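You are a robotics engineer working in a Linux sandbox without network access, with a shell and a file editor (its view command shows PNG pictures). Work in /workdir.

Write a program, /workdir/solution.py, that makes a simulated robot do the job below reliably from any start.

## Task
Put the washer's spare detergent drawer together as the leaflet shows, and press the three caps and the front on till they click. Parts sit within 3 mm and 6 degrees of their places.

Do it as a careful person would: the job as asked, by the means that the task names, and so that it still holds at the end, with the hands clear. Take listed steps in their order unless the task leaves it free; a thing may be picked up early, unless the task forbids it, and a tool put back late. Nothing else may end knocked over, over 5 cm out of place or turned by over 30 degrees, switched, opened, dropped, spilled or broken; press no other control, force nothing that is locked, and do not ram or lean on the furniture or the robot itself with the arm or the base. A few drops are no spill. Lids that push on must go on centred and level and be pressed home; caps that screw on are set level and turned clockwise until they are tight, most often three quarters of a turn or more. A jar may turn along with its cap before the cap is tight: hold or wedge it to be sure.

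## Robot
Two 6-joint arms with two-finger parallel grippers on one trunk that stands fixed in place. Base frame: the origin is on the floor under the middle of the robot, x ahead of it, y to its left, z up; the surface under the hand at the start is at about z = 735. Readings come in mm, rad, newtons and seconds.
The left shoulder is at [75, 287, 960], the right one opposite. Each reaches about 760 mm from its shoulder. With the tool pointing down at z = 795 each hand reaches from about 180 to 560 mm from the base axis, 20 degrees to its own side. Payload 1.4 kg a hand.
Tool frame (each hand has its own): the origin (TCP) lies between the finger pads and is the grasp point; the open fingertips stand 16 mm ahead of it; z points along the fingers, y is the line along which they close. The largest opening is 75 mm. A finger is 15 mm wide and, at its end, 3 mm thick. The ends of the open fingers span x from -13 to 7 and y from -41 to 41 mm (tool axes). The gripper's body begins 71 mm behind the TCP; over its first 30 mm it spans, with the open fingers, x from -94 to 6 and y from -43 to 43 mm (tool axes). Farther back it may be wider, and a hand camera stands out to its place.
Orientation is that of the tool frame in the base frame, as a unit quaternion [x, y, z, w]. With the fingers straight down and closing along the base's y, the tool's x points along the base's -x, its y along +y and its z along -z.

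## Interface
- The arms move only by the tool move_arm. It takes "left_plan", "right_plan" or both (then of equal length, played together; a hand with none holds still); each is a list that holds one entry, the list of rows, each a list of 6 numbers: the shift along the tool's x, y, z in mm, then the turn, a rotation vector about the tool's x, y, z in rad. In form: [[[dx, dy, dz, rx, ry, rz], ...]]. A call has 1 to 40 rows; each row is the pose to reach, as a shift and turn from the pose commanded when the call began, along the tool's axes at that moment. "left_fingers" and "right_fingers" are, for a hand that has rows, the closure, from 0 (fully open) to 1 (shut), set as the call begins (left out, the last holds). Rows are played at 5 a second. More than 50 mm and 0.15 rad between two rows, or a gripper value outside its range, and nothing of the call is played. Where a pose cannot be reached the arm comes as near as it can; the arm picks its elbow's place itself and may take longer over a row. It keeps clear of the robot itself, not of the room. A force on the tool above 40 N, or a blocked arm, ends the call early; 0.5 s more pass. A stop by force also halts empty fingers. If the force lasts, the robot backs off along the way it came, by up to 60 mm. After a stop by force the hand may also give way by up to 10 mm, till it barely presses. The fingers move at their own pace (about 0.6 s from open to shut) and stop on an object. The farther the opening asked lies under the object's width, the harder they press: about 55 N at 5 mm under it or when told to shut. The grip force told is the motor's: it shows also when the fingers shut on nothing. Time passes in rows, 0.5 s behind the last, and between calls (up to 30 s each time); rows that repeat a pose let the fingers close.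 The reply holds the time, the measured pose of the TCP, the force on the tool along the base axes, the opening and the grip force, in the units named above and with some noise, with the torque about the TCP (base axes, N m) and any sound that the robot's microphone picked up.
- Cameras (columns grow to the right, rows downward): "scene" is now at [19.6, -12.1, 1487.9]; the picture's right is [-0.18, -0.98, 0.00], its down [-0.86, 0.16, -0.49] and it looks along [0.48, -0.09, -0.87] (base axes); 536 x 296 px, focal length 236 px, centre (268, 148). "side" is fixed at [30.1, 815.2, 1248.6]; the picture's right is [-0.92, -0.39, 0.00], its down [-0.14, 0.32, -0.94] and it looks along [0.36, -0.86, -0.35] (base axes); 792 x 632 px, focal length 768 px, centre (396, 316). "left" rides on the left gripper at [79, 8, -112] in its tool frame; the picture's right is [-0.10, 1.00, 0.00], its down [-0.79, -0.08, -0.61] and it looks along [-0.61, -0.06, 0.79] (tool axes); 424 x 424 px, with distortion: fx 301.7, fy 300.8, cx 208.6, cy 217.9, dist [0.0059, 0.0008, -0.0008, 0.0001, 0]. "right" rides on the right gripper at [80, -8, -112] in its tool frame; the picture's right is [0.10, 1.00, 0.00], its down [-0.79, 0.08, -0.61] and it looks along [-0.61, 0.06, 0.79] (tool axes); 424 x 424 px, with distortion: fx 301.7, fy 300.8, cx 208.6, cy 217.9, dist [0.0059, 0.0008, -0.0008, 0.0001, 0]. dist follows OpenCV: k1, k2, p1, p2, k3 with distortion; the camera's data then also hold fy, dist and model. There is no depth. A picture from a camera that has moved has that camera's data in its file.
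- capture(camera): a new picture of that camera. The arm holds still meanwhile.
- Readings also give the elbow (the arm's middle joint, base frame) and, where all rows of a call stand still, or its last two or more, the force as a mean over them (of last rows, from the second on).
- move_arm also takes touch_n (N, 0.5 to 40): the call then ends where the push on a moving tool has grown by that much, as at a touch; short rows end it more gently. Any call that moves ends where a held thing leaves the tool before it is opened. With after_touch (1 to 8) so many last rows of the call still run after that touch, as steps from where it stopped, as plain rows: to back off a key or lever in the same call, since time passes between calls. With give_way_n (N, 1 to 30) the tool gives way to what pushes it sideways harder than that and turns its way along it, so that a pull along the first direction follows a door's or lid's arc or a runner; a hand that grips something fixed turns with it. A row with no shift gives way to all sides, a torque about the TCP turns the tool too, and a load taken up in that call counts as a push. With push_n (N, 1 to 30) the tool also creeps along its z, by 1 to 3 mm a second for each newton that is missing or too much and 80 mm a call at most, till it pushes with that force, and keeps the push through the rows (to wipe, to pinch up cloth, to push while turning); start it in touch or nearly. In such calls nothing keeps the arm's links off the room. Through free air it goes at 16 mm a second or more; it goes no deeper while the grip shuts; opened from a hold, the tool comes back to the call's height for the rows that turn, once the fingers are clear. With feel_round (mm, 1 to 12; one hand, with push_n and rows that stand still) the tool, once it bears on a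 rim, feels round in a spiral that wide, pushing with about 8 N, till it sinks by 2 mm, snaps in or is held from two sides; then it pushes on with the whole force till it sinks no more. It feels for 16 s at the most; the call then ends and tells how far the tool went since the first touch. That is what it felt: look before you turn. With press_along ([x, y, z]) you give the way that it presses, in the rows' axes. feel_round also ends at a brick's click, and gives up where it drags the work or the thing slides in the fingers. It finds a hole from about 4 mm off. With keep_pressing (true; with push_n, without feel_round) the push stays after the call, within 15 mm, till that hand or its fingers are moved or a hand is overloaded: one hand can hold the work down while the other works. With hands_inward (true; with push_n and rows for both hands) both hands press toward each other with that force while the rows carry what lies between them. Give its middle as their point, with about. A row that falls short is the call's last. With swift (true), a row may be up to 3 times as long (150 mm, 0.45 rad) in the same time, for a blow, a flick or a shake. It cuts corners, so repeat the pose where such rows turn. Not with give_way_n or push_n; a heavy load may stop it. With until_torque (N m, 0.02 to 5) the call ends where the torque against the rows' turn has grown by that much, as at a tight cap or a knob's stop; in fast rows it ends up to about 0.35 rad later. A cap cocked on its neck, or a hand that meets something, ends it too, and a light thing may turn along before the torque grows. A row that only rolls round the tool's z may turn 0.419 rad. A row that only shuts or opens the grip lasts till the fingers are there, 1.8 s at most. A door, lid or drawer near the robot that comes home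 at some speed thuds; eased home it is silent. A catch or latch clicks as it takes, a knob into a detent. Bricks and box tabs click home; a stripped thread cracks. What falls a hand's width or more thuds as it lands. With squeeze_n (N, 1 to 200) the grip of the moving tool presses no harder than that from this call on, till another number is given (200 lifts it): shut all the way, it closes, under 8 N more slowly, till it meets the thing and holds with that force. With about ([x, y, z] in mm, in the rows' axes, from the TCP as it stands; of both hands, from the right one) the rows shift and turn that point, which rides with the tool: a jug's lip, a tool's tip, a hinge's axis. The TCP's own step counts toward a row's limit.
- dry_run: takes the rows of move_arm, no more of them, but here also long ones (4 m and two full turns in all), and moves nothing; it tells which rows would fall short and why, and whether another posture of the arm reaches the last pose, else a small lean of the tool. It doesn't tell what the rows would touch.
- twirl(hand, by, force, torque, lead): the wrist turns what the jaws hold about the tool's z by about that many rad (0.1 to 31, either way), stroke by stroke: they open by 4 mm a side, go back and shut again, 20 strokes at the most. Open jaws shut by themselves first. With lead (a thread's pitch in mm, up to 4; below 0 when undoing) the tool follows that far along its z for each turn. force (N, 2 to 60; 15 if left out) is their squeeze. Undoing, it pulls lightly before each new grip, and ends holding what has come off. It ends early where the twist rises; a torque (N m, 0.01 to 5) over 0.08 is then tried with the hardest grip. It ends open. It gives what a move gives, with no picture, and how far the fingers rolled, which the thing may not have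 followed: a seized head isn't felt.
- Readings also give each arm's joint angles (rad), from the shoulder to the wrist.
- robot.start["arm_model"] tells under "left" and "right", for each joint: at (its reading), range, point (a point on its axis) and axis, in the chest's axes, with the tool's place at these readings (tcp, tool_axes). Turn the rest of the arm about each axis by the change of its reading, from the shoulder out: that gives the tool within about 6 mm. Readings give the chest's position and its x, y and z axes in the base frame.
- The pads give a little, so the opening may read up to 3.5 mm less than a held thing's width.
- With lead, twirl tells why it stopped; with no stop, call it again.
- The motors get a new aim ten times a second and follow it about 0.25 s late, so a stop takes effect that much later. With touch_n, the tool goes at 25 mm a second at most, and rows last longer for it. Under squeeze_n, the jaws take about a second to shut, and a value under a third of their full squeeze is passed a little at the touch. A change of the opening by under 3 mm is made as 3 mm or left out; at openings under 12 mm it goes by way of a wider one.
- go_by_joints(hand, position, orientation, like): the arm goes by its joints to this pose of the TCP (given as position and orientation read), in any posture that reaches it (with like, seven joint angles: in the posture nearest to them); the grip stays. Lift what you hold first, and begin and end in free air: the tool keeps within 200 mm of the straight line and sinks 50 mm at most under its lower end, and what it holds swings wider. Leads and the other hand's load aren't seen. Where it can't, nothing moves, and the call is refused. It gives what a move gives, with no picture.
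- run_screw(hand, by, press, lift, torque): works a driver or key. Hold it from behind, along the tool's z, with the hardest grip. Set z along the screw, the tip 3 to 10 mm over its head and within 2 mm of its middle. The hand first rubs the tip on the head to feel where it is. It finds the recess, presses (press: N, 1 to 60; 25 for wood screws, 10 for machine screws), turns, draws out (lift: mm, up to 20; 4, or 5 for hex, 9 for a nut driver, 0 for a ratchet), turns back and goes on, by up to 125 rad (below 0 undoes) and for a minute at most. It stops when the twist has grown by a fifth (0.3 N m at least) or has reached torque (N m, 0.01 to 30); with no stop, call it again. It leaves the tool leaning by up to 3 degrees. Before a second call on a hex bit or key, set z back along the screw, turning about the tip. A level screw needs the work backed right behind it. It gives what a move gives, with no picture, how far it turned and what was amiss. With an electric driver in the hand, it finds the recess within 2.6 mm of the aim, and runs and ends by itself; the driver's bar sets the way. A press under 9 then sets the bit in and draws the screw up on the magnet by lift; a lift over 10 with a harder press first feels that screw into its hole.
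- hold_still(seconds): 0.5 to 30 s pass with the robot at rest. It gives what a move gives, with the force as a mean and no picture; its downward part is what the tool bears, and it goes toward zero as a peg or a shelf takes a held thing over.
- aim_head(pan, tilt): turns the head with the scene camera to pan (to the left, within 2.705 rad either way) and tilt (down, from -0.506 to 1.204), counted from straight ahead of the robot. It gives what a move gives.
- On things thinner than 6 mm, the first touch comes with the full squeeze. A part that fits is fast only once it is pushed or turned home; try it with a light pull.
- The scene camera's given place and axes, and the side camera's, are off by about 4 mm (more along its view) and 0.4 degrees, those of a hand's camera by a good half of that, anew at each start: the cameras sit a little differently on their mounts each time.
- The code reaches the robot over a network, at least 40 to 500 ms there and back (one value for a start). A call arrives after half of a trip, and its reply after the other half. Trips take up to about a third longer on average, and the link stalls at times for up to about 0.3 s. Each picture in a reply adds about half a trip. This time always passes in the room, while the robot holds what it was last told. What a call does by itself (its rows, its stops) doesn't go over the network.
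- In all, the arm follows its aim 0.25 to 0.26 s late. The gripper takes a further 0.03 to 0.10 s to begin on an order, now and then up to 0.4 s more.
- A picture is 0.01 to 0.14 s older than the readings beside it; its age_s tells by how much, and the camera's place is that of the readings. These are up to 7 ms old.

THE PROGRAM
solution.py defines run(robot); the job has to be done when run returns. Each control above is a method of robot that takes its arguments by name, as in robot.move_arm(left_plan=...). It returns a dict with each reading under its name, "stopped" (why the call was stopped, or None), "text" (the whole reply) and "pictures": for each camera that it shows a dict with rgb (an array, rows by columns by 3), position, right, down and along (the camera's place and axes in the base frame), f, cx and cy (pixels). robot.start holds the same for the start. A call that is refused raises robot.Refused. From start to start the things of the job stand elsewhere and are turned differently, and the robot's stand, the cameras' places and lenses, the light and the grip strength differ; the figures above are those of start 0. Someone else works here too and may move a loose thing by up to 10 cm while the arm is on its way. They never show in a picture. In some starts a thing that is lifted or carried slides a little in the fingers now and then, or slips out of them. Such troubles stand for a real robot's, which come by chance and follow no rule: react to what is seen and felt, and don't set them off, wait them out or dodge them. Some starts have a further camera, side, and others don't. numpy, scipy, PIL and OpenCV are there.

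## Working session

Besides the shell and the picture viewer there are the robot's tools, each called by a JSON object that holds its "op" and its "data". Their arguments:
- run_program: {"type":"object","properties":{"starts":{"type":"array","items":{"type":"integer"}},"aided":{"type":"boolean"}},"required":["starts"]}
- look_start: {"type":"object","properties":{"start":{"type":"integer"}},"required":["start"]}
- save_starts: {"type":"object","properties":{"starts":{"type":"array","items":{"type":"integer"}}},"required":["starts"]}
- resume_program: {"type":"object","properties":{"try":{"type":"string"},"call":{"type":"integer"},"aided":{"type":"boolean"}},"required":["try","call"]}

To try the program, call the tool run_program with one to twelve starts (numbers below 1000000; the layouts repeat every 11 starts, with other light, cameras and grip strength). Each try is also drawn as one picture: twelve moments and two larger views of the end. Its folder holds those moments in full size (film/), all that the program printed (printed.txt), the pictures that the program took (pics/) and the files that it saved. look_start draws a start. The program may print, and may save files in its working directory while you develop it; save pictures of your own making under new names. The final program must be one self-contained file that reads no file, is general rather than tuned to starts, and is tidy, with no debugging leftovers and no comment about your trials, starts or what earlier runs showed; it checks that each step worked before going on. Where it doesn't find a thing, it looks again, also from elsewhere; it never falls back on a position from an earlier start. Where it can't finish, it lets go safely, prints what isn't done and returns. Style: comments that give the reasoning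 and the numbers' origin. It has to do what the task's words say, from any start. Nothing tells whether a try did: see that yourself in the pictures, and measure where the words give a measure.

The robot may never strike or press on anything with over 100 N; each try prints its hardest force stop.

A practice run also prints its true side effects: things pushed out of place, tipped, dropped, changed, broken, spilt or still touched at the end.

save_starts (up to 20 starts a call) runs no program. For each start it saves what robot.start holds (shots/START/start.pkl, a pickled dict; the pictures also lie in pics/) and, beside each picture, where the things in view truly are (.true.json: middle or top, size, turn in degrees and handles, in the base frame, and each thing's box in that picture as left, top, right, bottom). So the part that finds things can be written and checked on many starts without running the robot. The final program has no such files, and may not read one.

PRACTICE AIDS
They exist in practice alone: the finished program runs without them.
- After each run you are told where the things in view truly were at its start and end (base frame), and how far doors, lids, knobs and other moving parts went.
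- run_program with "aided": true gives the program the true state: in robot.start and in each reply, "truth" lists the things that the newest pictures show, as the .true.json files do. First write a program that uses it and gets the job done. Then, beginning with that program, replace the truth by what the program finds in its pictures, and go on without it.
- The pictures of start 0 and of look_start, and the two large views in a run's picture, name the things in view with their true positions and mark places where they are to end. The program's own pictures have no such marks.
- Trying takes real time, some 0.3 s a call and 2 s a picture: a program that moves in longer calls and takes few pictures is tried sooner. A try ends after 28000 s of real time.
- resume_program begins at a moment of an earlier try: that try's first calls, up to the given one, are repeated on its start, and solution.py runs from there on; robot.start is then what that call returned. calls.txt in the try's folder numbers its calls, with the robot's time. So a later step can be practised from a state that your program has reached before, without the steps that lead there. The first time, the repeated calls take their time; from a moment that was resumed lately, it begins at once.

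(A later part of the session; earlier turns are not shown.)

```bash
cd /workdir && cat src/50_arm*
```

```text
# -------------------------------------------------------------------- arms
# Joints: azimuth, shoulder, elbow, wrist pitch, wrist side, roll. The lengths (mm) are
# those of robot.start['arm_model'].

UPPER_ARM, FOREARM, WRIST, BEND = 264., 252.24, 74., 0.24017
TCP = np.array([44., 0, 166.2])                 # from the wrist's centre, in the tool's axes
HIGH = np.array([0, 0, 1.75, 1.25, 0, 0])       # hand drawn in, 26 cm over the table
STIFFNESS = np.array([80., 80, 80, 10, 10, 10]) * 1000      # N mm / rad, from presses on the table
APPROACH = np.array([0.5, 1, 0.6, -1.5, 0.5, 0.5])      # how the joints turn in a fine approach: about straight down
FULL_WIDTH = 75.

# A finger's cuts along the tool's z: (z, least x, thickness), from its outline in the pictures.
FINGER = np.array([(16, -6.2, 2.7), (-10.5, -27, 7.5), (-34, -50, 17.3), (-60, -95, 28)])


class Trouble(Exception):
    """A step didn't go as planned."""


class Blocked(Trouble):
    """No grip on a part leads anywhere."""

    def __init__(self, part):
        super().__init__(f'the {part.name} can\'t be gripped')
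        self.part = part


def finger_solids(width):
    solids = []
    for side in (-1, 1):
        cuts = [box(x, 5.5, side * width / 2, side * (width / 2 + thick), z, z)[::2] for z, x, thick in FINGER]
        solids += [(np.vstack(pair), GREY) for pair in zip(cuts, cuts[1:])]
    return solids


def densify(way):
    """Joint angles along a way, at most 3 degrees apart."""
    parts = [np.linspace(a, b, 2 + int(np.abs(b - a).max() / (3 * DEG)))[1:] for a, b in zip(way, way[1:])]
    return np.vstack([way[0], *parts])


def link_angles(q):
    """How far the upper arm, the forearm and the wrist lean from upright."""
    return np.cumsum(q[..., 1:4], -1) - (0, BEND, 0)


def weight_torque(q):
    """Torque of the arm's weight on each joint (N m), for links of 1.5, 1.0 and 0.9 kg."""
    lean = link_angles(q)
    torque = np.zeros(q.shape)
    torque[..., 3:0:-1] = np.cumsum((np.sin(lean) * (7.9, 4.5, 1.4))[..., ::-1], -1)
    torque[..., 4] = -0.5 * np.sin(q[..., 4]) * np.cos(lean[..., 2])
    return torque


def friction(q):
    """How far each joint trails its command while it moves (measured in free moves)."""
    return ((0.28, 0.37, 0.7, 0.55, 0.75, 0.65) + np.abs(weight_torque(q)) * (0, 0.1, 0.05, 0.3, 0.2, 0)) * DEG


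class Arm:
    """An arm's kinematics, its errors and its plain moves.

    The errors are five sets of six: joint offsets, sag under weight, a shift and turn of
    the hand along the room's axes, gear play, and what each move adds by chance. Their
    spreads come from comparing readings with pictures of the shell from many sides.
    """
    OFFSET, SAG, DRIFT, PLAY, CHANCE = np.arange(30).reshape(5, 6)
    SPREAD = np.r_[np.array([.6, 1.2, .9, 2.2, 1, 2.4, 0, .1, .1, .1, .1, 0]) * DEG,
                   spreads((6, 3, 4), (.7, .4, .4)), np.full(6, .08 * DEG), np.full(6, .04 * DEG)]

    def __init__(self, robot, side, belief):
        self.robot, self.side, self.belief = robot, side, belief
        left = side == 'left'
        self.number = 0 if left else 1
        self.base = np.array([60, 300 if left else -300, 960.])
        self.signs = np.array([-1, 1, 1, 1, 1, -1] if left else [1, 1, 1, 1, -1, 1])
        self.limits = np.sort(self.from_readings(np.transpose(robot.start['arm_model'][side]['range'])), 0)
        self.parking = HIGH + (85 * DEG * np.sign(self.base[1]), 0, 0, 0, 0, 0)
        self.reply = robot.start
        self.command = self.read_pose()
        self.heading = np.zeros(6)      # the way that each joint moved last
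        self.trim = np.zeros(6)         # what the last fine approach needed beyond friction()
        self.error = np.zeros(30)
        self.error[self.PLAY[0]] = -0.15 * DEG
        self.entries = belief.enrol(self, self.SPREAD)
        mount = inverse(self.command) @ camera_pose(robot.start['pictures'][side])
        self.camera = Node(belief, self, mount, spreads(2.5, 0.25))
        self.aim = None                 # the command that ended the last fine approach
        self.held = self.grip = None    # the part in the fingers and the number of the grip on it
        self.snapped = False            # whether a snap was heard since this was last cleared

    def from_readings(self, angles):
        """The third of the seven readings is a dummy; the side joint reads 90 degrees when straight."""
        return (np.delete(angles, 2, -1) - (0, 0, 0, 0, np.pi / 2, 0)) * self.signs

    def read_pose(self):
        axes = Rotation.from_quat(self.reply[self.side + '_orientation']).as_matrix()
        return frame(axes, self.reply[self.side + '_position'])

    @property
    def q(self):
        return self.from_readings(self.reply[self.side + '_joint angles'])

    @property
    def width(self):
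        return self.reply[self.side + '_width']

    @property
    def holding(self):
        """Empty fingers shut to 0; the thinnest part keeps them over 2 mm apart."""
        return self.held is not None and self.width > max(1.2, self.held.grips[self.grip].width - 4)

    def forward(self, q):
        """The tool's pose as it is read at these joint angles."""
        lean = link_angles(q)
        out = 20 + np.sin(lean) @ (UPPER_ARM, FOREARM, WRIST)
        up = np.cos(lean) @ (UPPER_ARM, FOREARM, WRIST)
        axes = rz(q[..., 0]) @ ry(lean[..., 2] - np.pi) @ rx(q[..., 4]) @ DOWN @ rz(q[..., 5])
        wrist = np.stack([out * np.cos(q[..., 0]), out * np.sin(q[..., 0]), up], -1)
        return frame(axes, self.base + wrist + axes @ TCP)

    def backward(self, pose):
        """Joint angles that read as this pose; out of reach, the elbow comes out straight."""
        x, y, z = np.moveaxis(pose[..., :3, 3] - pose[..., :3, :3] @ TCP - self.base, -1, 0)
        azimuth = np.arctan2(y, x)
        axes = rz(-azimuth) @ pose[..., :3, :3]
        lean = np.arctan2(axes[..., 0, 2], axes[..., 2, 2]) % (2 * np.pi)
        out, up = np.hypot(x, y) - 20 - WRIST * np.sin(lean), z - WRIST * np.cos(lean)
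        cosine = (out ** 2 + up ** 2 - UPPER_ARM ** 2 - FOREARM ** 2) / (2 * UPPER_ARM * FOREARM)
        knee = np.arccos(np.clip(cosine, -1, 1))
        shoulder = np.arctan2(out, up) - np.arctan2(FOREARM * np.sin(knee), UPPER_ARM + FOREARM * np.cos(knee))
        return np.stack([azimuth, shoulder, knee + BEND, lean - shoulder - knee - BEND,
                         np.arcsin(np.clip(axes[..., 1, 2], -1, 1)),
                         np.arctan2(axes[..., 1, 0], axes[..., 1, 1])], -1)

    def slack(self, q):
        """The angle left to the nearest joint limit, or to an elbow that is nearly straight."""
        to_limits = np.minimum(q - self.limits[0], self.limits[1] - q).min(-1)
        return np.minimum(to_limits, q[..., 2] - BEND - 0.3)

    def joint_error(self, q, error):
        return (error[..., self.OFFSET] + error[..., self.SAG] * weight_torque(q)
                + error[..., self.PLAY] * self.heading + error[..., self.CHANCE])

    def true_pose(self, q, error=None):
        error = self.error if error is None else error
        pose, drift = self.forward(q + self.joint_error(q, error)), error[..., self.DRIFT]
        return frame(turn(drift[..., 3:]) @ pose[..., :3, :3], pose[..., :3, 3] + drift[..., :3])

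    def solve(self, pose):
        """The readings at which the tool truly has this pose."""
        drift = self.error[self.DRIFT]
        q = self.backward(frame(turn(-drift[3:]) @ pose[..., :3, :3], pose[..., :3, 3] - drift[:3]))
        return q - self.joint_error(q - self.joint_error(q, self.error), self.error)

    @property
    def pose(self):
        return self.true_pose(self.q)

    def slope(self):
        slope = np.zeros((6, len(self.belief.covariance)))
        nudged = self.true_pose(self.q, self.error + 1e-5 * np.eye(30))
        slope[:, self.entries] = to_step(inverse(self.pose) @ nudged).T / 1e-5
        return slope

    def correct(self, step):
        self.error = self.error + step

    def note(self, reply):
        """Takes new readings. The error model fits only nearby: it loses 1 mm in 20 degrees."""
        before, self.reply = self.q, reply
        self.snapped |= any(sound in str(reply.get('heard')) for sound in ('snap', 'click'))
        change = self.q - before
        moved = np.abs(change) > 0.25 * DEG
        self.error[self.CHANCE[moved]] = 0
        self.belief.loosen(self.entries[self.CHANCE[moved]], np.diag(self.SPREAD[self.CHANCE[moved]] ** 2), True)
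        self.belief.loosen(self.entries[self.DRIFT], np.diag(spreads(1, 0.15) ** 2) * norm(change) / (20 * DEG))
        self.heading = np.where(moved, np.sign(change), self.heading)

    def play(self, rows, width=None, **options):
        """Commands these joint angles one after the other."""
        goals = self.forward(np.clip(rows, self.limits[0] + DEG, self.limits[1] - DEG))
        poses = []
        for a, b in zip([self.command, *goals], goals):
            # A row may be 50 mm and 0.15 rad long.
            step = to_step(inverse(a) @ b)
            count = 1 + int(max(norm(step[:3]) / 48, norm(step[3:]) / 0.145))
            poses += list(between(a, b, np.arange(1, count + 1) / count))
        if width is not None:
            options[self.side + '_fingers'] = float(np.clip(1 - width / FULL_WIDTH, 0, 1))
        for first in range(0, len(poses), 40):
            part = np.array(poses[first:first + 40])
            plan = to_step(inverse(self.command) @ part).round(5).tolist()
            self.note(self.robot.move_arm(**{self.side + '_plan': [plan]}, **options))
            self.command = part[-1]
            REPLY(self)  # DEV
            if self.reply['stopped'] or 'out of reach' in self.reply['text']:
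                reason = self.reply['stopped'] or 'out of reach'
                self.reset_command()
                raise Trouble(f'the {self.side} arm halted: {reason}')
            if self.held and not self.holding:
                raise Trouble(f'the {self.held.name} slipped out of the fingers')

    def reset_command(self):
        """After a halt the command is unknown; going by joints to the present pose sets it anew."""
        self.command = self.read_pose()
        try:
            self.note(self.robot.go_by_joints(
                hand=self.side, position=self.command[:3, 3].tolist(), like=self.reply[self.side + '_joint angles'],
                orientation=Rotation.from_matrix(self.command[:3, :3]).as_quat().tolist()))
        except self.robot.Refused:
            pass

    def bend(self, q, force, point):
        """What to add to the joints' commands for a downward force at this point of the tool."""
        heights = carry(self.forward(q[..., None, :] + 1e-5 * np.eye(7, 6)), point[None])[..., 0, 2]
        return force * (heights[..., 6:] - heights[..., :6]) / 1e-5 / STIFFNESS

    def carrying(self, q):
        """Commands that keep the joints at these angles under the held thing's weight."""
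        if not self.held:
            return q
        return q - self.bend(q, self.held.weight, carry(self.held.local, self.held.shape.middle[None])[0])

    def move(self, way, width=None, speed=40.):
        """Goes through these joint angles at `speed` mm a row, leading each joint by its friction."""
        way = densify([self.q, *way])
        poses = self.forward(way)
        steps = to_step(inverse(poses[:-1]) @ poses[1:])
        # 0.003 rad of turn count as one mm of way.
        length = np.cumsum(np.r_[0, np.maximum(norm(steps[:, :3], axis=1), norm(steps[:, 3:], axis=1) / 0.003)])
        count = 2 + int(length[-1] / speed)
        share = np.convolve(np.ones(count) / count, (0.3, 0.4, 0.2, 0.1)).cumsum()      # eased in and out
        rows = np.transpose([np.interp(share * length[-1], length, joint) for joint in way.T])
        lead = friction(rows) * np.clip(np.diff(rows, axis=0, prepend=way[:1]) / (0.05 * DEG), -1, 1)
        lead[-3:] = lead[-4]
        rows = self.carrying(rows)
        self.play([*(rows + lead), rows[-1] + lead[-1], rows[-1]], width)

    def line(self, *poses, speed=15.):
        """Goes straight from pose to pose."""
        legs = [between(a, b, np.linspace(0, 1, 6)[1:]) for a, b in zip([self.pose, *poses], poses)]
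        self.move(self.solve(np.concatenate(legs)), speed=speed)

    def settle(self, pose, point, within, tries=2):
        """Brings `point` of the tool to its place in `pose`, coming from 2 cm higher up.

        Friction leaves a joint anywhere within a degree of its command, but the same slow
        approach repeats to about 0.5 mm, so it is repeated with what it lacked added.
        """
        for attempt in range(tries):
            goal = self.carrying(self.solve(pose))
            lead = friction(goal) * np.sign(APPROACH) + self.trim
            back = np.outer(0.6 ** np.arange(8), -2.4 * DEG * APPROACH)
            first = goal + back[0] - friction(goal) * np.sign(APPROACH)
            self.aim = goal + lead
            self.play([(self.q + first) / 2, first, first, *(goal + back[1:] + lead), self.aim, self.aim])
            lacking = self.solve(pose) - self.q
            self.trim = np.clip(self.trim + 0.6 * np.clip(lacking, -DEG, DEG), -2 * DEG, 2 * DEG)
            miss = carry(self.pose, point[None])[0] - carry(pose, point[None])[0]
            LOG('   settle', miss.round(2), (lacking / DEG).round(2), (self.trim / DEG).round(2))  # DEV
            if np.abs(miss * (1, 1, 0.3)).max() < within and np.abs(lacking).max() < 0.6 * DEG:
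                break

    def descend(self, depth):
        """Goes on from a fine approach, straight down, with the command that served there."""
        line = frame(place=np.outer((0, 0.2, 0.4, 0.6, 0.8, 1, 1), -Z * depth)) @ self.pose
        goals = self.solve(line)
        self.play(self.aim + goals[1:] - goals[0])

    def squeeze(self, force):
        """Shuts the fingers with this force (N); that takes them about a second."""
        self.play([self.backward(self.command)] * 7, 0, squeeze_n=force)

    def open(self, width):
        """Takes the command back to where the arm is, so that it won't spring, and opens the fingers."""
        self.play([self.q] * 7, width)

    def press(self, start, way, strongest):
        """From a touch at `start`, presses the fingertips straight down till something snaps.

        The wrist is soft, so each joint is commanded ahead by the bend that the force gives it.
        The force grows by 2.5 N only while nothing yields, lest the arm shoot forward like a
        spring; once the tips have gone all the `way`, 8 N more are enough.
        """
        force, depth, tips = 4., 0., Z * FINGER[0, 0]
        while force <= strongest and not self.snapped:
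            q = self.solve(shift(z=-depth - 2) @ start)
            self.play([q + self.bend(q, force - 1, tips), q + self.bend(q, force, tips)])
            before, depth = depth, max(depth, start[2, 3] - self.pose[2, 3])
            LOG('   press', force, (to_step(inverse(start) @ self.pose) / spreads(1, 1)).round(1), self.reply[self.side + '_wrist_force'], self.snapped)  # DEV
            if depth > way:
                strongest = min(strongest, force + 8)
            if depth < before + 1:
                force += 2.5
            if depth > min(way, 30) + 8:
                break
        q = self.solve(shift(z=-depth) @ start)
        self.play([q + self.bend(q, share * force, tips) for share in (0.6, 0.3, 0.1, 0)])
```

```bash
cd /workdir && sed -n 1,300p src/60_things*
```

```text
# ------------------------------------------------------------------ things

TABLE_TOP, BOARD_TOP = 735., 744.
STANDS = (275, -65), (335, -65)             # where the dividers' stands are fixed on the board
PEGS = (275, 25), (335, 25), (-305, 30)     # and the pegs for the caps


def grips(middle, half, closing, width, opening, depth, cost=0., turns=range(-180, 180, 15), heading=-Z, sink=0.):
    """Grips on a face with this middle and half size, `width` thick along `closing`.

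    The fingers point along `heading`, turned about `closing` by each of `turns` (degrees),
    and their tips reach `depth` past the face's border; from there they feel their way down
    by up to `sink`.
    """
    for angle, y in itertools.product(turns, (closing, -closing)):
        z = turn(closing * angle * DEG) @ heading
        border = np.min(np.divide(half, np.abs(z) + 1e-9))
        tool = frame(np.transpose([np.cross(y, z), y, z]), middle - z * (border - depth + FINGER[0, 0]))
        yield Grip(tool, width, opening, cost, sink)


Grip = namedtuple('Grip', 'tool width opening cost sink')
LEANS = range(-45, 46, 15)
TAB = 29.4


def shell_grips():
    """Walls near the middle are pinched; the outer one serves once the pockets are filled."""
    walls = ((-6, .5, 25), Y, 0), ((-43.5, 30, 25), X, 1), ((31.5, 30, 25), X, 1), ((-12, -61, 25), Y, 3)
    return [grip for place, across, cost in walls for grip in grips(place, 10, across, 3, 22, 20, cost, LEANS)]


def insert_grips():
    """Across its 56 mm it goes into the shell; the other grips only turn it over or fetch it."""
    middle, half = (0, 0, 22.9), (35.2, 28, 22.9)
    return [*grips(middle, half, Y, 56, 75, 16), *grips(middle, half, X, 70.4, 75, 16, 16),
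            *grips(middle, half, Z, 45.7, 70, 16, 2, heading=X),
            *grips((33.8, 0, 35), 10.7, X, 2.8, 20, 19, 1, LEANS),
            *grips((0, 26.6, 35), 10.7, Y, 2.8, 18, 19, 1, LEANS)]


def cap_grips():
    """By its head; by its tube or its two ends to fetch one that lies awkwardly."""
    return [*grips((0, 0, 40.2), 1.6, Y, 23.6, 42, 9.6, 0, [*range(-135, 136, 15), -50, 50]),
            *grips((0, 0, 12), 8.75, Y, 17.5, 34, 14, 2, [*range(-135, -44, 15), *range(45, 136, 15)]),
            *grips((0, 0, 20.9), 11.8, Z, 41.8, 62, 15, 2, [0], X)]


def divider_grips():
    """By the tab's faces. One that has fallen is taken by its faces wherever they stand free, or
    by two edges; those are so thin that the fingertips go down till they touch what it lies on."""
    found = [*grips((0, 0, 44), 12, X, 2.7, 22, 19, 0, LEANS), *grips((0, 0, 48), 8, Y, TAB, 48, 16, 1, (-20, 0, 20))]
    found += grips((0, 0, 16), (1, 28.4, 16), X, 2.7, 22, 16, 2, range(60, 301, 30))
    edges = [((0, 0, 47), Y, TAB, 1), ((0, 0, 9), Y, 56.8, 4), ((0, 0, 23), Y, 56.8, 4), ((0, 0, 28), Z, 55.9, 4)]
    edges += [((0, side * 22.5, 16), Z, 31.7, 6) for side in (-1, 1)]
    for middle, closing, width, cost in edges:
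        for angle in LEANS:
            found += grips(middle, 0, closing, width, width + 18, -3, cost + abs(angle) / 10, [angle], X, 9)
    return found


def front_grips():
    """From above it is held at y = -30, where the inner finger ends over the open channel. The
    other grips turn it over: by its corners, and across its height from before or behind."""
    found = [*grips((0, -30, 46), 6.7, X, 26.6, 54, 10, 0, (-30, -15, 0, 15, 30))]
    for side in (-1, 1):
        found += grips((0, side * 60, 42), 11, X, 26.6, 54, 22, 1, [-side * a for a in (15, 30, 45, 60, 75)])
        found += grips((0, side * 63, 9), 9, X, 26.6, 54, 18, 2, [side * a for a in (15, 30, 45, 60)], Z)
        found += grips((6, side * 25, 26.4), 7.3, Z, 52.7, 75, 17, 1, range(-60, 61, 15), -X)
        found += grips((8, side * 30, 26.4), 0, Z, 52.7, 75, 0, 2, [side * a for a in (0, 15, 30, 45, 60)], X)
    return found


# A seat leaves under 1 mm of play a side, and the arm is sure only to 2 mm. So a part is tipped
# and held off to one side (`clear`) till its lowest `corner` is past the rim; then it is led back
# till it bears on the rim's side, which lines it up. Its last edge is `lead` mm above that corner.
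Hook = namedtuple('Hook', 'corner tip clear lead')


def hooks(corners, degrees, clear):
    """Hooks that tip a part toward each of these corners; `clear` counts toward the corner too."""
    ways = [unit(np.sign(np.round(corner, 3))) for corner in corners]
    return [Hook(np.array(corner, float), degrees * DEG * np.cross(Z, way), clear * way, 0)
            for corner, way in zip(corners, ways)]


def upward(direction):
    return align(direction, Z) if direction[2] > -1 else rx(np.pi)


class Thing(Node):
    """A part. `ups` are those of its own directions that can point up when it rests: it is
    laid out on one of the first `usual` and set down on one of the first `steady` of them.
    `fold` counts the turns about its z that leave it the same."""

    def __init__(self, belief, name, solids, colour, ups=(Z,), usual=1, steady=1, fold=1, grips=(), spacing=3.):
        super().__init__(belief)
        self.steady = steady
        self.weight = 0.        # N
        self.name, self.colour, self.solids = name, colour, solids
        self.shape = self.figure = Shape(solids, spacing)       # its figure takes in the parts that sit in it
        self.rests = [upward(up) for up in ups]
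        self.ways = self.rests[:usual], self.rests[usual:]
        self.size = np.sqrt(np.prod(np.sort(self.shape.half)[1:]))      # half its width as it shows from above
        self.symmetries = frame(rz(np.arange(fold) * 2 * np.pi / fold))
        self.grips = [grip for grip in grips if self.takes(grip)]
        self.failures = np.zeros((2, len(self.grips)))     # by arm and grip
        self.known = False      # whether it has been found
        self.sharp = False      # whether a hand camera has seen how it lies
        self.snaps = False      # whether it has yet to snap in
        self.done = False
        self.host = self.seat = self.entry = self.stop = self.hooks = self.crown = None
        self.in_shell = frame()
        self.source = None      # where it was last picked up

    def belongs(self, host, seat, entry, hooks, crown, stop=0., snaps=False):
        """Its place in `host` when it is home, how far above that it meets the host's rim, how it
        gets past that, the spot on it that is pressed, and how high it stays unless pressed."""
        self.host, self.seat, self.entry, self.hooks = host, shift(*seat), entry, hooks
        self.crown, self.stop, self.snaps = np.array(crown, float), stop, snaps
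        self.in_shell = host.in_shell @ self.seat

    def offset(self):
        """How far it is from home (mm) and how far it is turned from it (degrees)."""
        poses = inverse(self.seat) @ self.seen_from(self.host)[0] @ self.symmetries
        return min(to_step(poses), key=lambda step: norm(step[3:])) / spreads(1, 1)

    def sit(self, height, doubt):
        """Takes it to be in its seat, about this high; the seat's play is all that it can be off."""
        self.put(self.host, self.seat @ shift(z=height), spreads((0.5, 0.5, doubt), 0.6))

    @property
    def seated(self):
        """Whether it is in its seat, or so far in that pressing will bring it home."""
        offset = self.offset()
        return self.known and norm(offset[:2]) < 3.5 and -4 < offset[2] < self.entry - 3 and norm(offset[3:]) < 11

    def lose(self, place):
        """Forgets where it is, but for a guess at a place on the table."""
        self.put(None, shift(*place, BOARD_TOP), spreads(30, 30))
        self.known = self.sharp = False

    def takes(self, grip):
        """Whether the fingers stay clear of the part's other walls, open and nearly shut."""
        return not any(self.shape.holds(carry(grip.tool @ shift(x, 0, z), finger_shape(width).point)).any()
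                       for width in (grip.width + 2, grip.opening) for x, z in ((0, 0), (-2, 2), (2, 2)))

    def resting(self, rest, x, y, level, yaw):
        """Poses in which the thing rests with its middle over (x, y)."""
        origin = -rest @ self.shape.middle * (1, 1, 0) - Z * (self.shape.corners @ rest[2]).min()
        return frame(rz(yaw), np.stack(np.broadcast_arrays(x, y, level), -1)) @ frame(rest, origin)

    def breadth(self, poses):
        """How much of it a camera sees at these poses in its frame, against its broadest side."""
        facing = np.abs(unit(poses[..., None, :3, 3]) @ poses[..., :3, :3])[..., 0, :]
        return facing @ unit(1 / self.shape.half)

    @property
    def centre(self):
        return carry(self.pose, self.shape.middle[None])[0]


@lru_cache
def finger_shape(width):
    return Shape(finger_solids(width), 2., creases=False)


class Scene:
    """Where the things are, as far as the cameras have shown."""

    def __init__(self, robot):
        self.robot = robot
        self.belief = belief = Belief()
        self.arms = [Arm(robot, side, belief) for side in ('left', 'right')]
        self.head = Node(belief, Node(belief), frame(), spreads((3, 3, 5), 0.4))
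        colours = {'green': GREEN, 'yellow': YELLOW, 'blue': BLUE}
        lying = np.array([np.cos(4.5 * DEG), 0, np.sin(4.5 * DEG)])     # a cap's head props it up
        self.board = Thing(belief, 'board', BOARD, WOOD, spacing=10)
        self.shell = Thing(belief, 'shell', shell_solids(), WHITE, grips=shell_grips(), spacing=4)
        self.front = Thing(belief, 'front', front_solids(), WHITE, (Z, X, Y, -Y, -X, -Z), 2, 4, 1, front_grips())
        self.inserts = [Thing(belief, name + ' insert', insert_solids(colour), colour, (Z, X, Y, -Z), 1, 3, 2,
                              insert_grips()) for name, colour in colours.items()]
        self.caps = [Thing(belief, name + ' cap', cap_solids(colour), colour, (Z, lying, -Z), 2, 2, 24, cap_grips(), 2)
                     for name, colour in colours.items()]
        self.dividers = [Thing(belief, name + ' divider', DIVIDER, GREY, (X,), 1, 1, 2, divider_grips(), 2)
                         for name in ('first', 'second')]
        for divider, x in zip(self.dividers, SLOTS):
            divider.belongs(self.shell, (x, -30.25, FLOOR), 32, hooks([28.4 * Y, -28.4 * Y], 8, -2), (0, 0, 55.9))
        for insert, cap in zip(self.inserts, self.caps):
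            insert.belongs(self.shell, (POCKETS[insert.colour], 30.75, 3.35), 31.65,
                           hooks(box(-35.2, 35.2, -28, 28, 0, 0)[::2], 8, -3.2), (0, 0, 38.8), 24)
            cap.belongs(insert, (0, 0, 18), 20.8, hooks(5.3 * rz(np.arange(8) * 45 * DEG) @ X, 12, 2), (0, 0, 41.8), snaps=True)
        # The 4 mm slot between the front's plate and tongue is 7 mm behind its middle. The plate
        # reaches 19.5 mm lower than the tongue, so the front needs no tipping.
        self.front.belongs(self.shell, (125.5, 0, 2), 13.5, [Hook(-5 * X, 0 * X, 2.5 * X, 19.5)], (-7.5, 0, 52.7), snaps=True)
        self.shell.weight, self.front.weight = 2.6, 0.9
        self.stands = [Thing(belief, 'stand', STAND, WOOD) for _ in STANDS]
        self.pegs = [Thing(belief, 'peg', PEG, WOOD) for _ in PEGS]
        self.leaflet = Thing(belief, 'leaflet', LEAFLET, PRINT, spacing=10)
        # In this order each thing can be told from what is left unexplained by those before it.
        self.parts = [self.shell, *self.inserts, self.front, *self.caps, *self.dividers]
        self.things = [self.board, self.leaflet, *self.stands, *self.pegs, *self.parts]
        self.top = self.room = np.full(PLAN_SIZE, 1000.)        # maps over PLAN
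        self.site = frame()             # where the drawer is put together

    def take_stock(self):
        """Fits of the shell go astray by a wall's thickness once parts hide it, so those that are
        home become part of its figure."""
        solids = [(carry(part.in_shell, corners), colour) for part in self.parts[1:] if part.done
                  for corners, colour in part.solids]
        self.shell.figure = Shape(self.shell.solids + solids, 4)

    # Taking pictures

    def photograph(self, arm):
        view = View(self.robot.capture(camera=arm.side)['pictures'][arm.side], arm.camera)
        view.free[305:] = 0     # the gripper's body
        for corners, _ in finger_solids(arm.width):
            view.free &= 1 - view.silhouette(corners, inverse(arm.camera.local))
        view.free = cv2.erode(view.free, np.ones((7, 7), np.uint8))
        return view

    def calibrate(self, arm):
        """Finds how the camera sits on the hand from the outline of the open fingers."""
        view = View(self.robot.capture(camera=arm.side)['pictures'][arm.side], arm.camera)
        view.free[255:] = 0
        guess = inverse(arm.camera.local)
        fingers, spread = finger_shape(FULL_WIDTH), np.diag(spreads(2.5, 0.2) ** 2)
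        starts = view.slide(fingers, [guess], 18)[:1]
        pose, share, _ = view.fit(fingers, starts[0][1], guess, spread, reaches=(8, 6, 4, 3, 2, 2))
        if share > 0.5:
            arm.camera.put(arm, inverse(pose), spreads(0.5, 0.2))
        return share > 0.5

    def overview(self, pan=0., tilt=0.95):
        self.robot.aim_head(pan=pan, tilt=tilt)
        picture = self.robot.capture(camera='scene')['pictures']['scene']
        self.head.parent.local = camera_pose(picture)
        return View(picture, self.head)

    # Finding things in them

    def company(self, view, thing, pose):
        """The things that may hide this one at `pose`, as (shape, pose in the camera's frame)."""
        into, company = inverse(view.camera.pose), []
        here = unit(carry(into @ pose, thing.figure.middle[None])[0])
        for other in self.things[1:]:
            there = carry(into, other.centre[None])[0]
            near = norm(np.cross(here, there)) < norm(thing.figure.half) + norm(other.shape.half) + 30
            if other.known and other is not thing and near and not (other.done and thing is self.shell):
                company.append((other.shape, into @ other.pose))
        return company

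    def best_fit(self, view, thing, trials, others):
        """Fits from each (start, guess, spread); gives the best as (score, pose, information)."""
        best = -np.inf, None, None
        for start, guess, spread in trials:
            pose, share, information = view.fit(thing.figure, start, guess, spread, others, (6, 4, 3, 2, 2))
            step = to_step(inverse(guess) @ pose)
            score = (share * view.agreement(thing.figure, pose, others)
                     - 0.003 * step @ np.linalg.solve(spread, step))
            if score > best[0]:
                best = score, pose, information
        return best

    def fit_near(self, view, thing, guess, spread, others):
        """The best fit among the poses that this forecast allows."""
        pixel = norm(guess[:3, 3]) / view.focal[0]
        reach = int(np.clip(3 * np.sqrt(spread.diagonal()[:3].max()) / pixel, 4, 60))
        starts = guess @ to_pose(SAMPLES[:4 + min(reach, 20)] @ np.linalg.cholesky(spread).T)
        starts = [guess] + [pose for _, pose in view.slide(thing.figure, starts, reach, others)[:3]]
        return self.best_fit(view, thing, [(start, guess, spread) for start in starts], others)

    def follow(self, view, thing, least=0.35):
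        """Looks for a thing where it is believed to be, and learns from it. None if out of sight."""
        guess, slope = thing.seen_from(view.camera)
        others = self.company(view, thing, thing.pose)
        if view.faces(thing.figure, guess, others)[2] < 0.2:
            return None
        # Any fit may be off by 0.15 pixels. Its distance rests on the thing's size in the picture,
        # and light and blur move that by most of a pixel.
        middle = carry(guess, thing.figure.middle[None])[0]
        pixel = norm(middle) / view.focal[0]
        ray = middle @ guess[:3, :3] * 0.7 * pixel / np.median(thing.figure.half)
        spread = slope @ self.belief.covariance @ slope.T + block_diag(
            EYE * (0.15 * pixel) ** 2 + np.outer(ray, ray), EYE * (0.05 * DEG) ** 2)
        score, pose, information = self.fit_near(view, thing, guess, spread, others)
        FOLLOWED(self, view, thing, score, guess, pose)  # DEV
        # It may have slid in the fingers or been nudged; that is believed if it fits clearly better.
        held = isinstance(thing.parent, Arm)
        if view.camera is not self.head and (held or score < 0.55) and not (thing.host and thing.parent is thing.host):
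            astray = spreads((1, 0.2, 5), (0.3, 10, 0.3)) if held else self.doubt(thing, 6, 5)
            wider = spread + thing.noise(astray)
            fit = self.fit_near(view, thing, guess, wider, others)
            if fit[0] > max(least, score + 0.05):
                thing.loosen(astray)
                spread, (score, pose, information) = wider, fit
                LOG('      ASTRAY'); FOLLOWED(self, view, thing, score, guess, pose)  # DEV
```

```bash
cd /workdir && sed -n 300,560p src/60_things*
```

```text
                LOG('      ASTRAY'); FOLLOWED(self, view, thing, score, guess, pose)  # DEV
        if score > least:
            self.belief.learn(slope, spread, to_step(inverse(guess) @ pose), information)
        return bool(score > least)

    def check_front(self, view):
        """The front's outline suits it just as well when it is turned over; the handle tells."""
        front = self.front
        guess, others = front.seen_from(view.camera)[0], self.company(view, front, front.pose)
        middle = front.shape.middle * Z
        twins = frame(turn(np.pi * np.eye(4, 3, -1)), middle) @ frame(place=-middle)
        fits = [self.fit_near(view, front, guess @ twin, np.diag(spreads(3, 3) ** 2), others) for twin in twins]
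        scores = [score * (0.75 + 0.25 * view.marking(front.shape, pose, others)) for score, pose, _ in fits]
        LOG('      twins', np.round(scores, 2))  # DEV
        if max(scores) > scores[0] + 0.07:
            front.attach(None, twins[np.argmax(scores)])
            front.loosen(spreads(3, 3))
            self.follow(view, front, 0.)

    def expected(self, view, but):
        """For each colour, the pixels where other known things account for it; and their edges."""
        into = inverse(view.camera.pose)
        colours, edges = view.render([(t.shape, into @ t.pose) for t in self.things if t.known and t is not but])
        return np.moveaxis(ALIKE[colours], -1, 0), edges

    def level(self, x, y):
        """The height of the table or board at these places."""
        if not self.board.known:
            return np.full(np.shape(x), TABLE_TOP)
        return np.where(self.inside_board(x, y) > 0, BOARD_TOP, TABLE_TOP)

    def inside_board(self, x, y):
        """How far places lie inside the board's outline."""
        flat = (np.stack([x, y], -1) - self.board.pose[:2, 3]) @ self.board.pose[:2, :2]
        return (self.board.shape.half[:2] - np.abs(flat)).min(-1)

    def from_above(self, view, image, height):
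        """A picture's values at the cells of PLAN, taken at this height."""
        pixels = view.project(carry(inverse(view.camera.pose), np.c_[PLAN, np.ones(len(PLAN)) * height]))
        return (view.read(image, pixels) * view.shows(pixels)).reshape(PLAN_SIZE).astype(np.float32)

    def patches(self, view, thing, clues, lift, within, apart):
        """Places, the likeliest first, where these clues make a patch of the thing's size when
        seen from above; with `apart`, one that stands out from its surroundings."""
        patch = self.from_above(view, clues, self.level(*PLAN.T) + lift) * (self.top > 0)
        patch = blur(patch, 0.6 * thing.size / CELL) - apart * blur(patch, 1.5 * thing.size / CELL)
        patch.flat[norm(PLAN - thing.centre[:2], axis=1) > within] = 0
        while patch.max() > 0.01:
            spot = PLAN[patch.argmax()]
            patch.flat[norm(PLAN - spot, axis=1) < 1.3 * thing.size] = 0
            yield spot

    def hunt(self, view, thing, ways, least, within=np.inf):
        """Searches a picture for a thing that rests on the table, up to `within` mm from where it
        was. `ways` are lists of its rests, the likelier first. Gives the pose or None."""
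        view = view.toned_down(0.8 * self.expected(view, thing)[0])
        spots = self.patches(view, thing, view.colours[thing.colour], thing.shape.half.min(), within, True)
        yaws = np.arange(-120, -59, 4) if thing is self.board else np.arange(0, 360, 15 if thing.size < 80 else 7.5)
        best = least, None
        for rests, (x, y) in itertools.product(filter(len, ways), itertools.islice(spots, 4)):
            if best[1] is not None and best[0] > 0.55:
                break
            poses = [thing.resting(rest, x, y, self.level(x, y), yaw * DEG) for rest in rests
                     for yaw in yaws if abs(rest[2, 2]) < 0.9 or yaw < 360 / len(thing.symmetries)]
            found = self.try_poses(view, thing, poses, rests)
            # An odd way of lying has to fit clearly better than a likelier one.
            if found[0] > best[0] + 0.03 * (best[1] is not None):
                best = found
        LOG('      hunt', thing.name, round(best[0], 2), best[1] is not None)  # DEV
        return best

    def try_poses(self, view, thing, poses, rests):
        """The best fit near any of these resting poses, as (score, pose)."""
        camera = view.camera.pose
        others = self.company(view, thing, poses[0])
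        reach = int((0.7 * thing.size + 12) * view.focal[0] / norm(poses[0][:3, 3] - camera[:3, 3]))
        # Sliding ignores perspective, so the best poses are set down anew and slid again.
        for keep in 8, 6, 4:
            found = view.slide(thing.figure, inverse(camera) @ poses, reach, others)
            poses = [self.settled(thing, camera @ pose, rests) for _, pose in found[:keep]]
            poses, reach = np.reshape(poses, (-1, 4, 4)), reach // 2 + 2
        spread = self.doubt(thing, 30, 20) + spreads(2, 0.3)
        trials = [(pose, pose, thing.noise(spread, camera @ pose)) for pose in inverse(camera) @ poses]
        score, pose, _ = self.best_fit(view, thing, trials, others)
        if pose is None:
            return 0., None
        score *= min(view.faces(thing.figure, pose, others)[2] / 0.5, 1)
        # A piece of a shirt has more of its colour all round it.
        outside = cv2.distanceTransform(1 - view.silhouette(thing.figure.corners, pose), cv2.DIST_L2, 3)
        ring = view.colours[thing.colour][(outside > 2) & (outside < 7)]
        return score * (1 - ring.sum() / max(len(ring), 1)), camera @ pose

    def tumbles(self, view, part, clues):
        """Poses, in the camera's frame, in which a fallen part might explain these clues; the best
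        80 of some thousand chance ones, each slid to where it suits best."""
        into, found = inverse(view.camera.pose), []
        # Many land nearly upright, and the broad shell always does. The others may also have any
        # other turn; each lies within about 15 degrees of a sample.
        count = 1 if len(part.symmetries) > 2 else 3
        turns = turn(RANDOM.normal(size=(120 * count, 3)) * 12 * DEG) @ rz(np.arange(0, 360, 3 / count) * DEG)
        if part is not self.shell:
            turns = np.concatenate([turns, Rotation.random(400 * count, RANDOM).as_matrix()])
        for x, y in itertools.islice(self.patches(view, part, clues, 20, NEARBY, False), 3):
            # Most reach down to the table or the shell's floor, a few lie on the shell's rim.
            poses = np.array([into @ part.resting(axes, x, y, self.level(x, y) + 3 + 30 * RANDOM.random() ** 3, 0.)
                              for axes in turns])
            reach = int((0.7 * part.size + 8) * view.focal[0] / norm(poses[0, :3, 3]))
            slid = view.slide(part.figure, poses[part.breadth(poses) > 0.3], reach, leeway=4)
            # Chance alone scores 0.8; what is more than that counts by the area that bears it out.
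            found += [((score - 0.8) * np.sqrt(part.breadth(pose)), pose) for score, pose in slid]
        return [pose for _, pose in ranked(found)[:80]]

    def rummage(self, view, part, likely):
        """Searches a picture for a part that has fallen and may lean on anything, and tries the
        `likely` poses too. Gives the best fits as (score, pose)."""
        camera, shape = view.camera.pose, part.figure
        colours, rims = self.expected(view, part)
        # A part shows by its colour where that isn't expected, and by edges that are new.
        clues = np.tensordot(ALIKE[part.colour], view.colours, 1) * (
            0.3 * (1 - colours[part.colour]) ** 2 + view.contours.max(0) * (1 - rims))
        view = view.toned_down(0.25 * colours, 0.7 * rims)

        def judge(pose, reaches=(8, 6, 4, 3)):
            others = self.company(view, part, camera @ pose)
            pose, share, _ = view.fit(shape, pose, pose, np.diag(spreads(5, 12) ** 2), others, reaches)
            corners = carry(camera @ pose, shape.corners)
            low = corners[:, 2].min() - self.level(*corners.mean(0)[:2])
            # What is seen edge-on or in part fits by chance too easily; nothing floats or sinks in.
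            trust = min(part.breadth(pose) / 0.5, 1) * min(view.faces(shape, pose, others)[2] / 0.8, 1)
            trust *= np.exp(-((low - np.clip(low, -2, 40)) / 8) ** 2)
            return trust * share * (0.3 + 0.7 * view.agreement(shape, pose, others)), pose

        def varied(pose, change):
            return judge(pose @ frame(place=shape.middle) @ change @ frame(place=-shape.middle))

        likely = [judge(inverse(camera) @ pose) for pose in likely]
        fits = ranked([*map(judge, self.tumbles(view, part, clues)), *likely])
        for _ in range(2):
            fits = ranked(fits + [varied(pose, to_pose(RANDOM.normal(size=6) * spreads(3, 12)))
                                  for _, pose in fits[:5] for _ in range(6)])
        # A boxy part has much the same outline when it lies on another side, but other faces are plain.
        flips = [frame(flip) for flip in Rotation.create_group('O').as_matrix()
                 if np.abs(np.abs(flip) @ shape.half - shape.half).max() < 0.4 * shape.half.max()]
        twins = ranked([varied(pose, flip) for _, pose in fits[:1] for flip in flips])
        fits = [judge(pose, (3, 2, 2)) for _, pose in fits[:5] + twins[:10] + likely]
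        fits = [(score * view.plainness(shape, pose, self.company(view, part, camera @ pose)), camera @ pose)
                for score, pose in fits]
        LOG('      rummage', part.name, np.round([score for score, _ in fits], 2))  # DEV
        return fits

    def adopt(self, view, thing, pose, resting=True):
        """Takes a thing to be at a pose that a search gave, if there is one."""
        if pose is None:
            return False
        thing.put(None, self.settled(thing, pose) if resting else pose,
                  self.doubt(thing, 8, 5) if resting else spreads(8, 12))
        thing.known, thing.sharp = True, view.camera is not self.head
        self.follow(view, thing, 0.)
        return True

    def search(self, view, part):
        """Seeks a part near where it was, however it lies. Fits that are right score over 0.55
        on the open table, and over 0.3 among other things."""
        score, pose = self.hunt(view, part, part.ways, 0.2, NEARBY)
        if score > 0.55:
            return self.adopt(view, part, pose)
        likely = [pose] * (pose is not None) + [part.pose] * part.known
        # One that was lost over its seat may have fallen in.
        if part.host and part.host.done and norm(part.offset()[:2]) < NEARBY:
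            likely += [part.host.pose @ part.seat @ shift(z=z) for z in np.linspace(0, part.entry - 4, 4)]
        # Lying plainly on the table is the likelier, so that counts a third more.
        fits = [(score * (3 + self.rests(part, pose)), pose) for score, pose in self.rummage(view, part, likely)
                if score > 0.3]
        if not fits:
            return False
        pose = ranked(fits)[0][1]
        self.adopt(view, part, pose, self.rests(part, pose))
        if part.host and part.host.done and part.seated:
            part.sit(max(part.offset()[2], 0), 4)
            self.follow(view, part, 0.)
        return True

    def doubt(self, thing, across, yaw):
        """Spreads of a resting pose. Small things may be propped on the board's 9 mm edge."""
        height, tilt = (0.4, 0.15) if thing in (self.board, self.shell) else (4, 5)
        return spreads((across, across, height), (tilt, tilt, yaw))

    def survey(self, view):
        """The first search: the table, the board with what is fixed on it, then the parts."""
        self.map_table(view)
        if not self.adopt(view, self.board, self.hunt(view, self.board, self.board.ways, 0.2)[1]):
            return False
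        # The leaflet leans back 20 cm behind the board's middle, square to the table.
        self.leaflet.put(None, frame(ry(30 * DEG), self.board.pose[:3, 3] + 200 * X), spreads((20, 20, 0.5), (0.1, 1, 4)))
        self.leaflet.known = True
        self.follow(view, self.leaflet, 0.2)
        for fixture, (x, y) in zip(self.stands + self.pegs, STANDS + PEGS):
            fixture.put(self.board, shift(x, y, BOARD_TOP - TABLE_TOP), spreads(2, 0.5))
            fixture.known = True
        for divider, stand in zip(self.dividers, self.stands):
            divider.put(stand, frame(), spreads(0.5, 0.7))
            divider.known = True
        for part in self.parts[:-2]:
            self.adopt(view, part, self.hunt(view, part, part.ways[:1], 0.2)[1])
        self.map_obstacles(view)
        SEEN(self, view)  # DEV
        return True

    def map_table(self, view):
        """Notes how far inside the table's top each place is; the top is the outline of the
        largest patch of its colour."""
        bare = self.from_above(view, view.colours[TABLE], TABLE_TOP) > 0.5
        _, patches, sizes, _ = cv2.connectedComponentsWithStats(bare.astype(np.uint8))
        cells = np.argwhere(patches == 1 + sizes[1:, cv2.CC_STAT_AREA].argmax())[:, ::-1]
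        top = cv2.fillConvexPoly(np.zeros(PLAN_SIZE, np.uint8), cv2.convexHull(cells), 1)
        # Beyond x = 760 nothing is in reach.
        top = cv2.erode(top, np.ones((3, 3))) * (PLAN[:, 0] < 760).reshape(PLAN_SIZE)
        self.top = cv2.distanceTransform(top, cv2.DIST_L2, 5) * CELL

    def map_obstacles(self, view):
        """Notes how far each place is from anything that is neither bare table nor a known thing."""
        into = inverse(view.camera.pose)
        known = sum(view.silhouette(t.shape.corners, into @ t.pose) for t in self.things if t.known)
        # The table looks green where it is in deep shadow.
        harmless = view.colours[TABLE] + view.colours[GREEN] + cv2.dilate(known, np.ones((5, 5)))
        foreign = (self.from_above(view, harmless, TABLE_TOP) < 0.5).astype(np.uint8)
        # Nearer than x = 225 the picture shows the floor and the plate that carries the arms.
        foreign *= (PLAN[:, 0] > 225).reshape(PLAN_SIZE)
        foreign = cv2.morphologyEx(foreign, cv2.MORPH_OPEN, np.ones((5, 5)))
        self.room = cv2.distanceTransform(1 - foreign, cv2.DIST_L2, 5) * CELL

    def rests(self, part, pose):
        """Whether a part at this pose lies level on the table."""
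        rest, middle = self.settled(part, pose), part.shape.middle[None]
        level = ((pose @ part.symmetries)[:, 2, :3] @ rest[2, :3]).max() > np.cos(6 * DEG)
        return bool(level and norm(carry(rest, middle) - carry(pose, middle)) < 7)

    def settled(self, thing, pose, rests=None):
        """The resting pose that comes nearest to this one."""
        pose = pose @ thing.symmetries
        rest, pose = max(itertools.product(thing.rests if rests is None else rests, pose),
                         key=lambda pair: pair[0][2] @ pair[1][2, :3] - 1e-6 * norm(pair[1] - pose[0]))
        x, y, _ = carry(pose, thing.shape.middle[None])[0]
        level = TABLE_TOP if thing is self.board else self.level(x, y)
        spin = pose[:3, :3] @ rest.T
        return thing.resting(rest, x, y, level, np.arctan2(spin[1, 0] - spin[0, 1], spin[0, 0] + spin[1, 1]))


CELL = 5.
PLAN = np.transpose(grid(np.arange(100, 900, CELL), np.arange(-900, 900, CELL)))    # the table, from above
PLAN_SIZE = 160, 360
NEARBY = 130.       # how far round a place a hand camera searches
RANDOM = np.random.default_rng(0)
SAMPLES = RANDOM.normal(size=(24, 6)) * np.sign(np.arange(24))[:, None]
```

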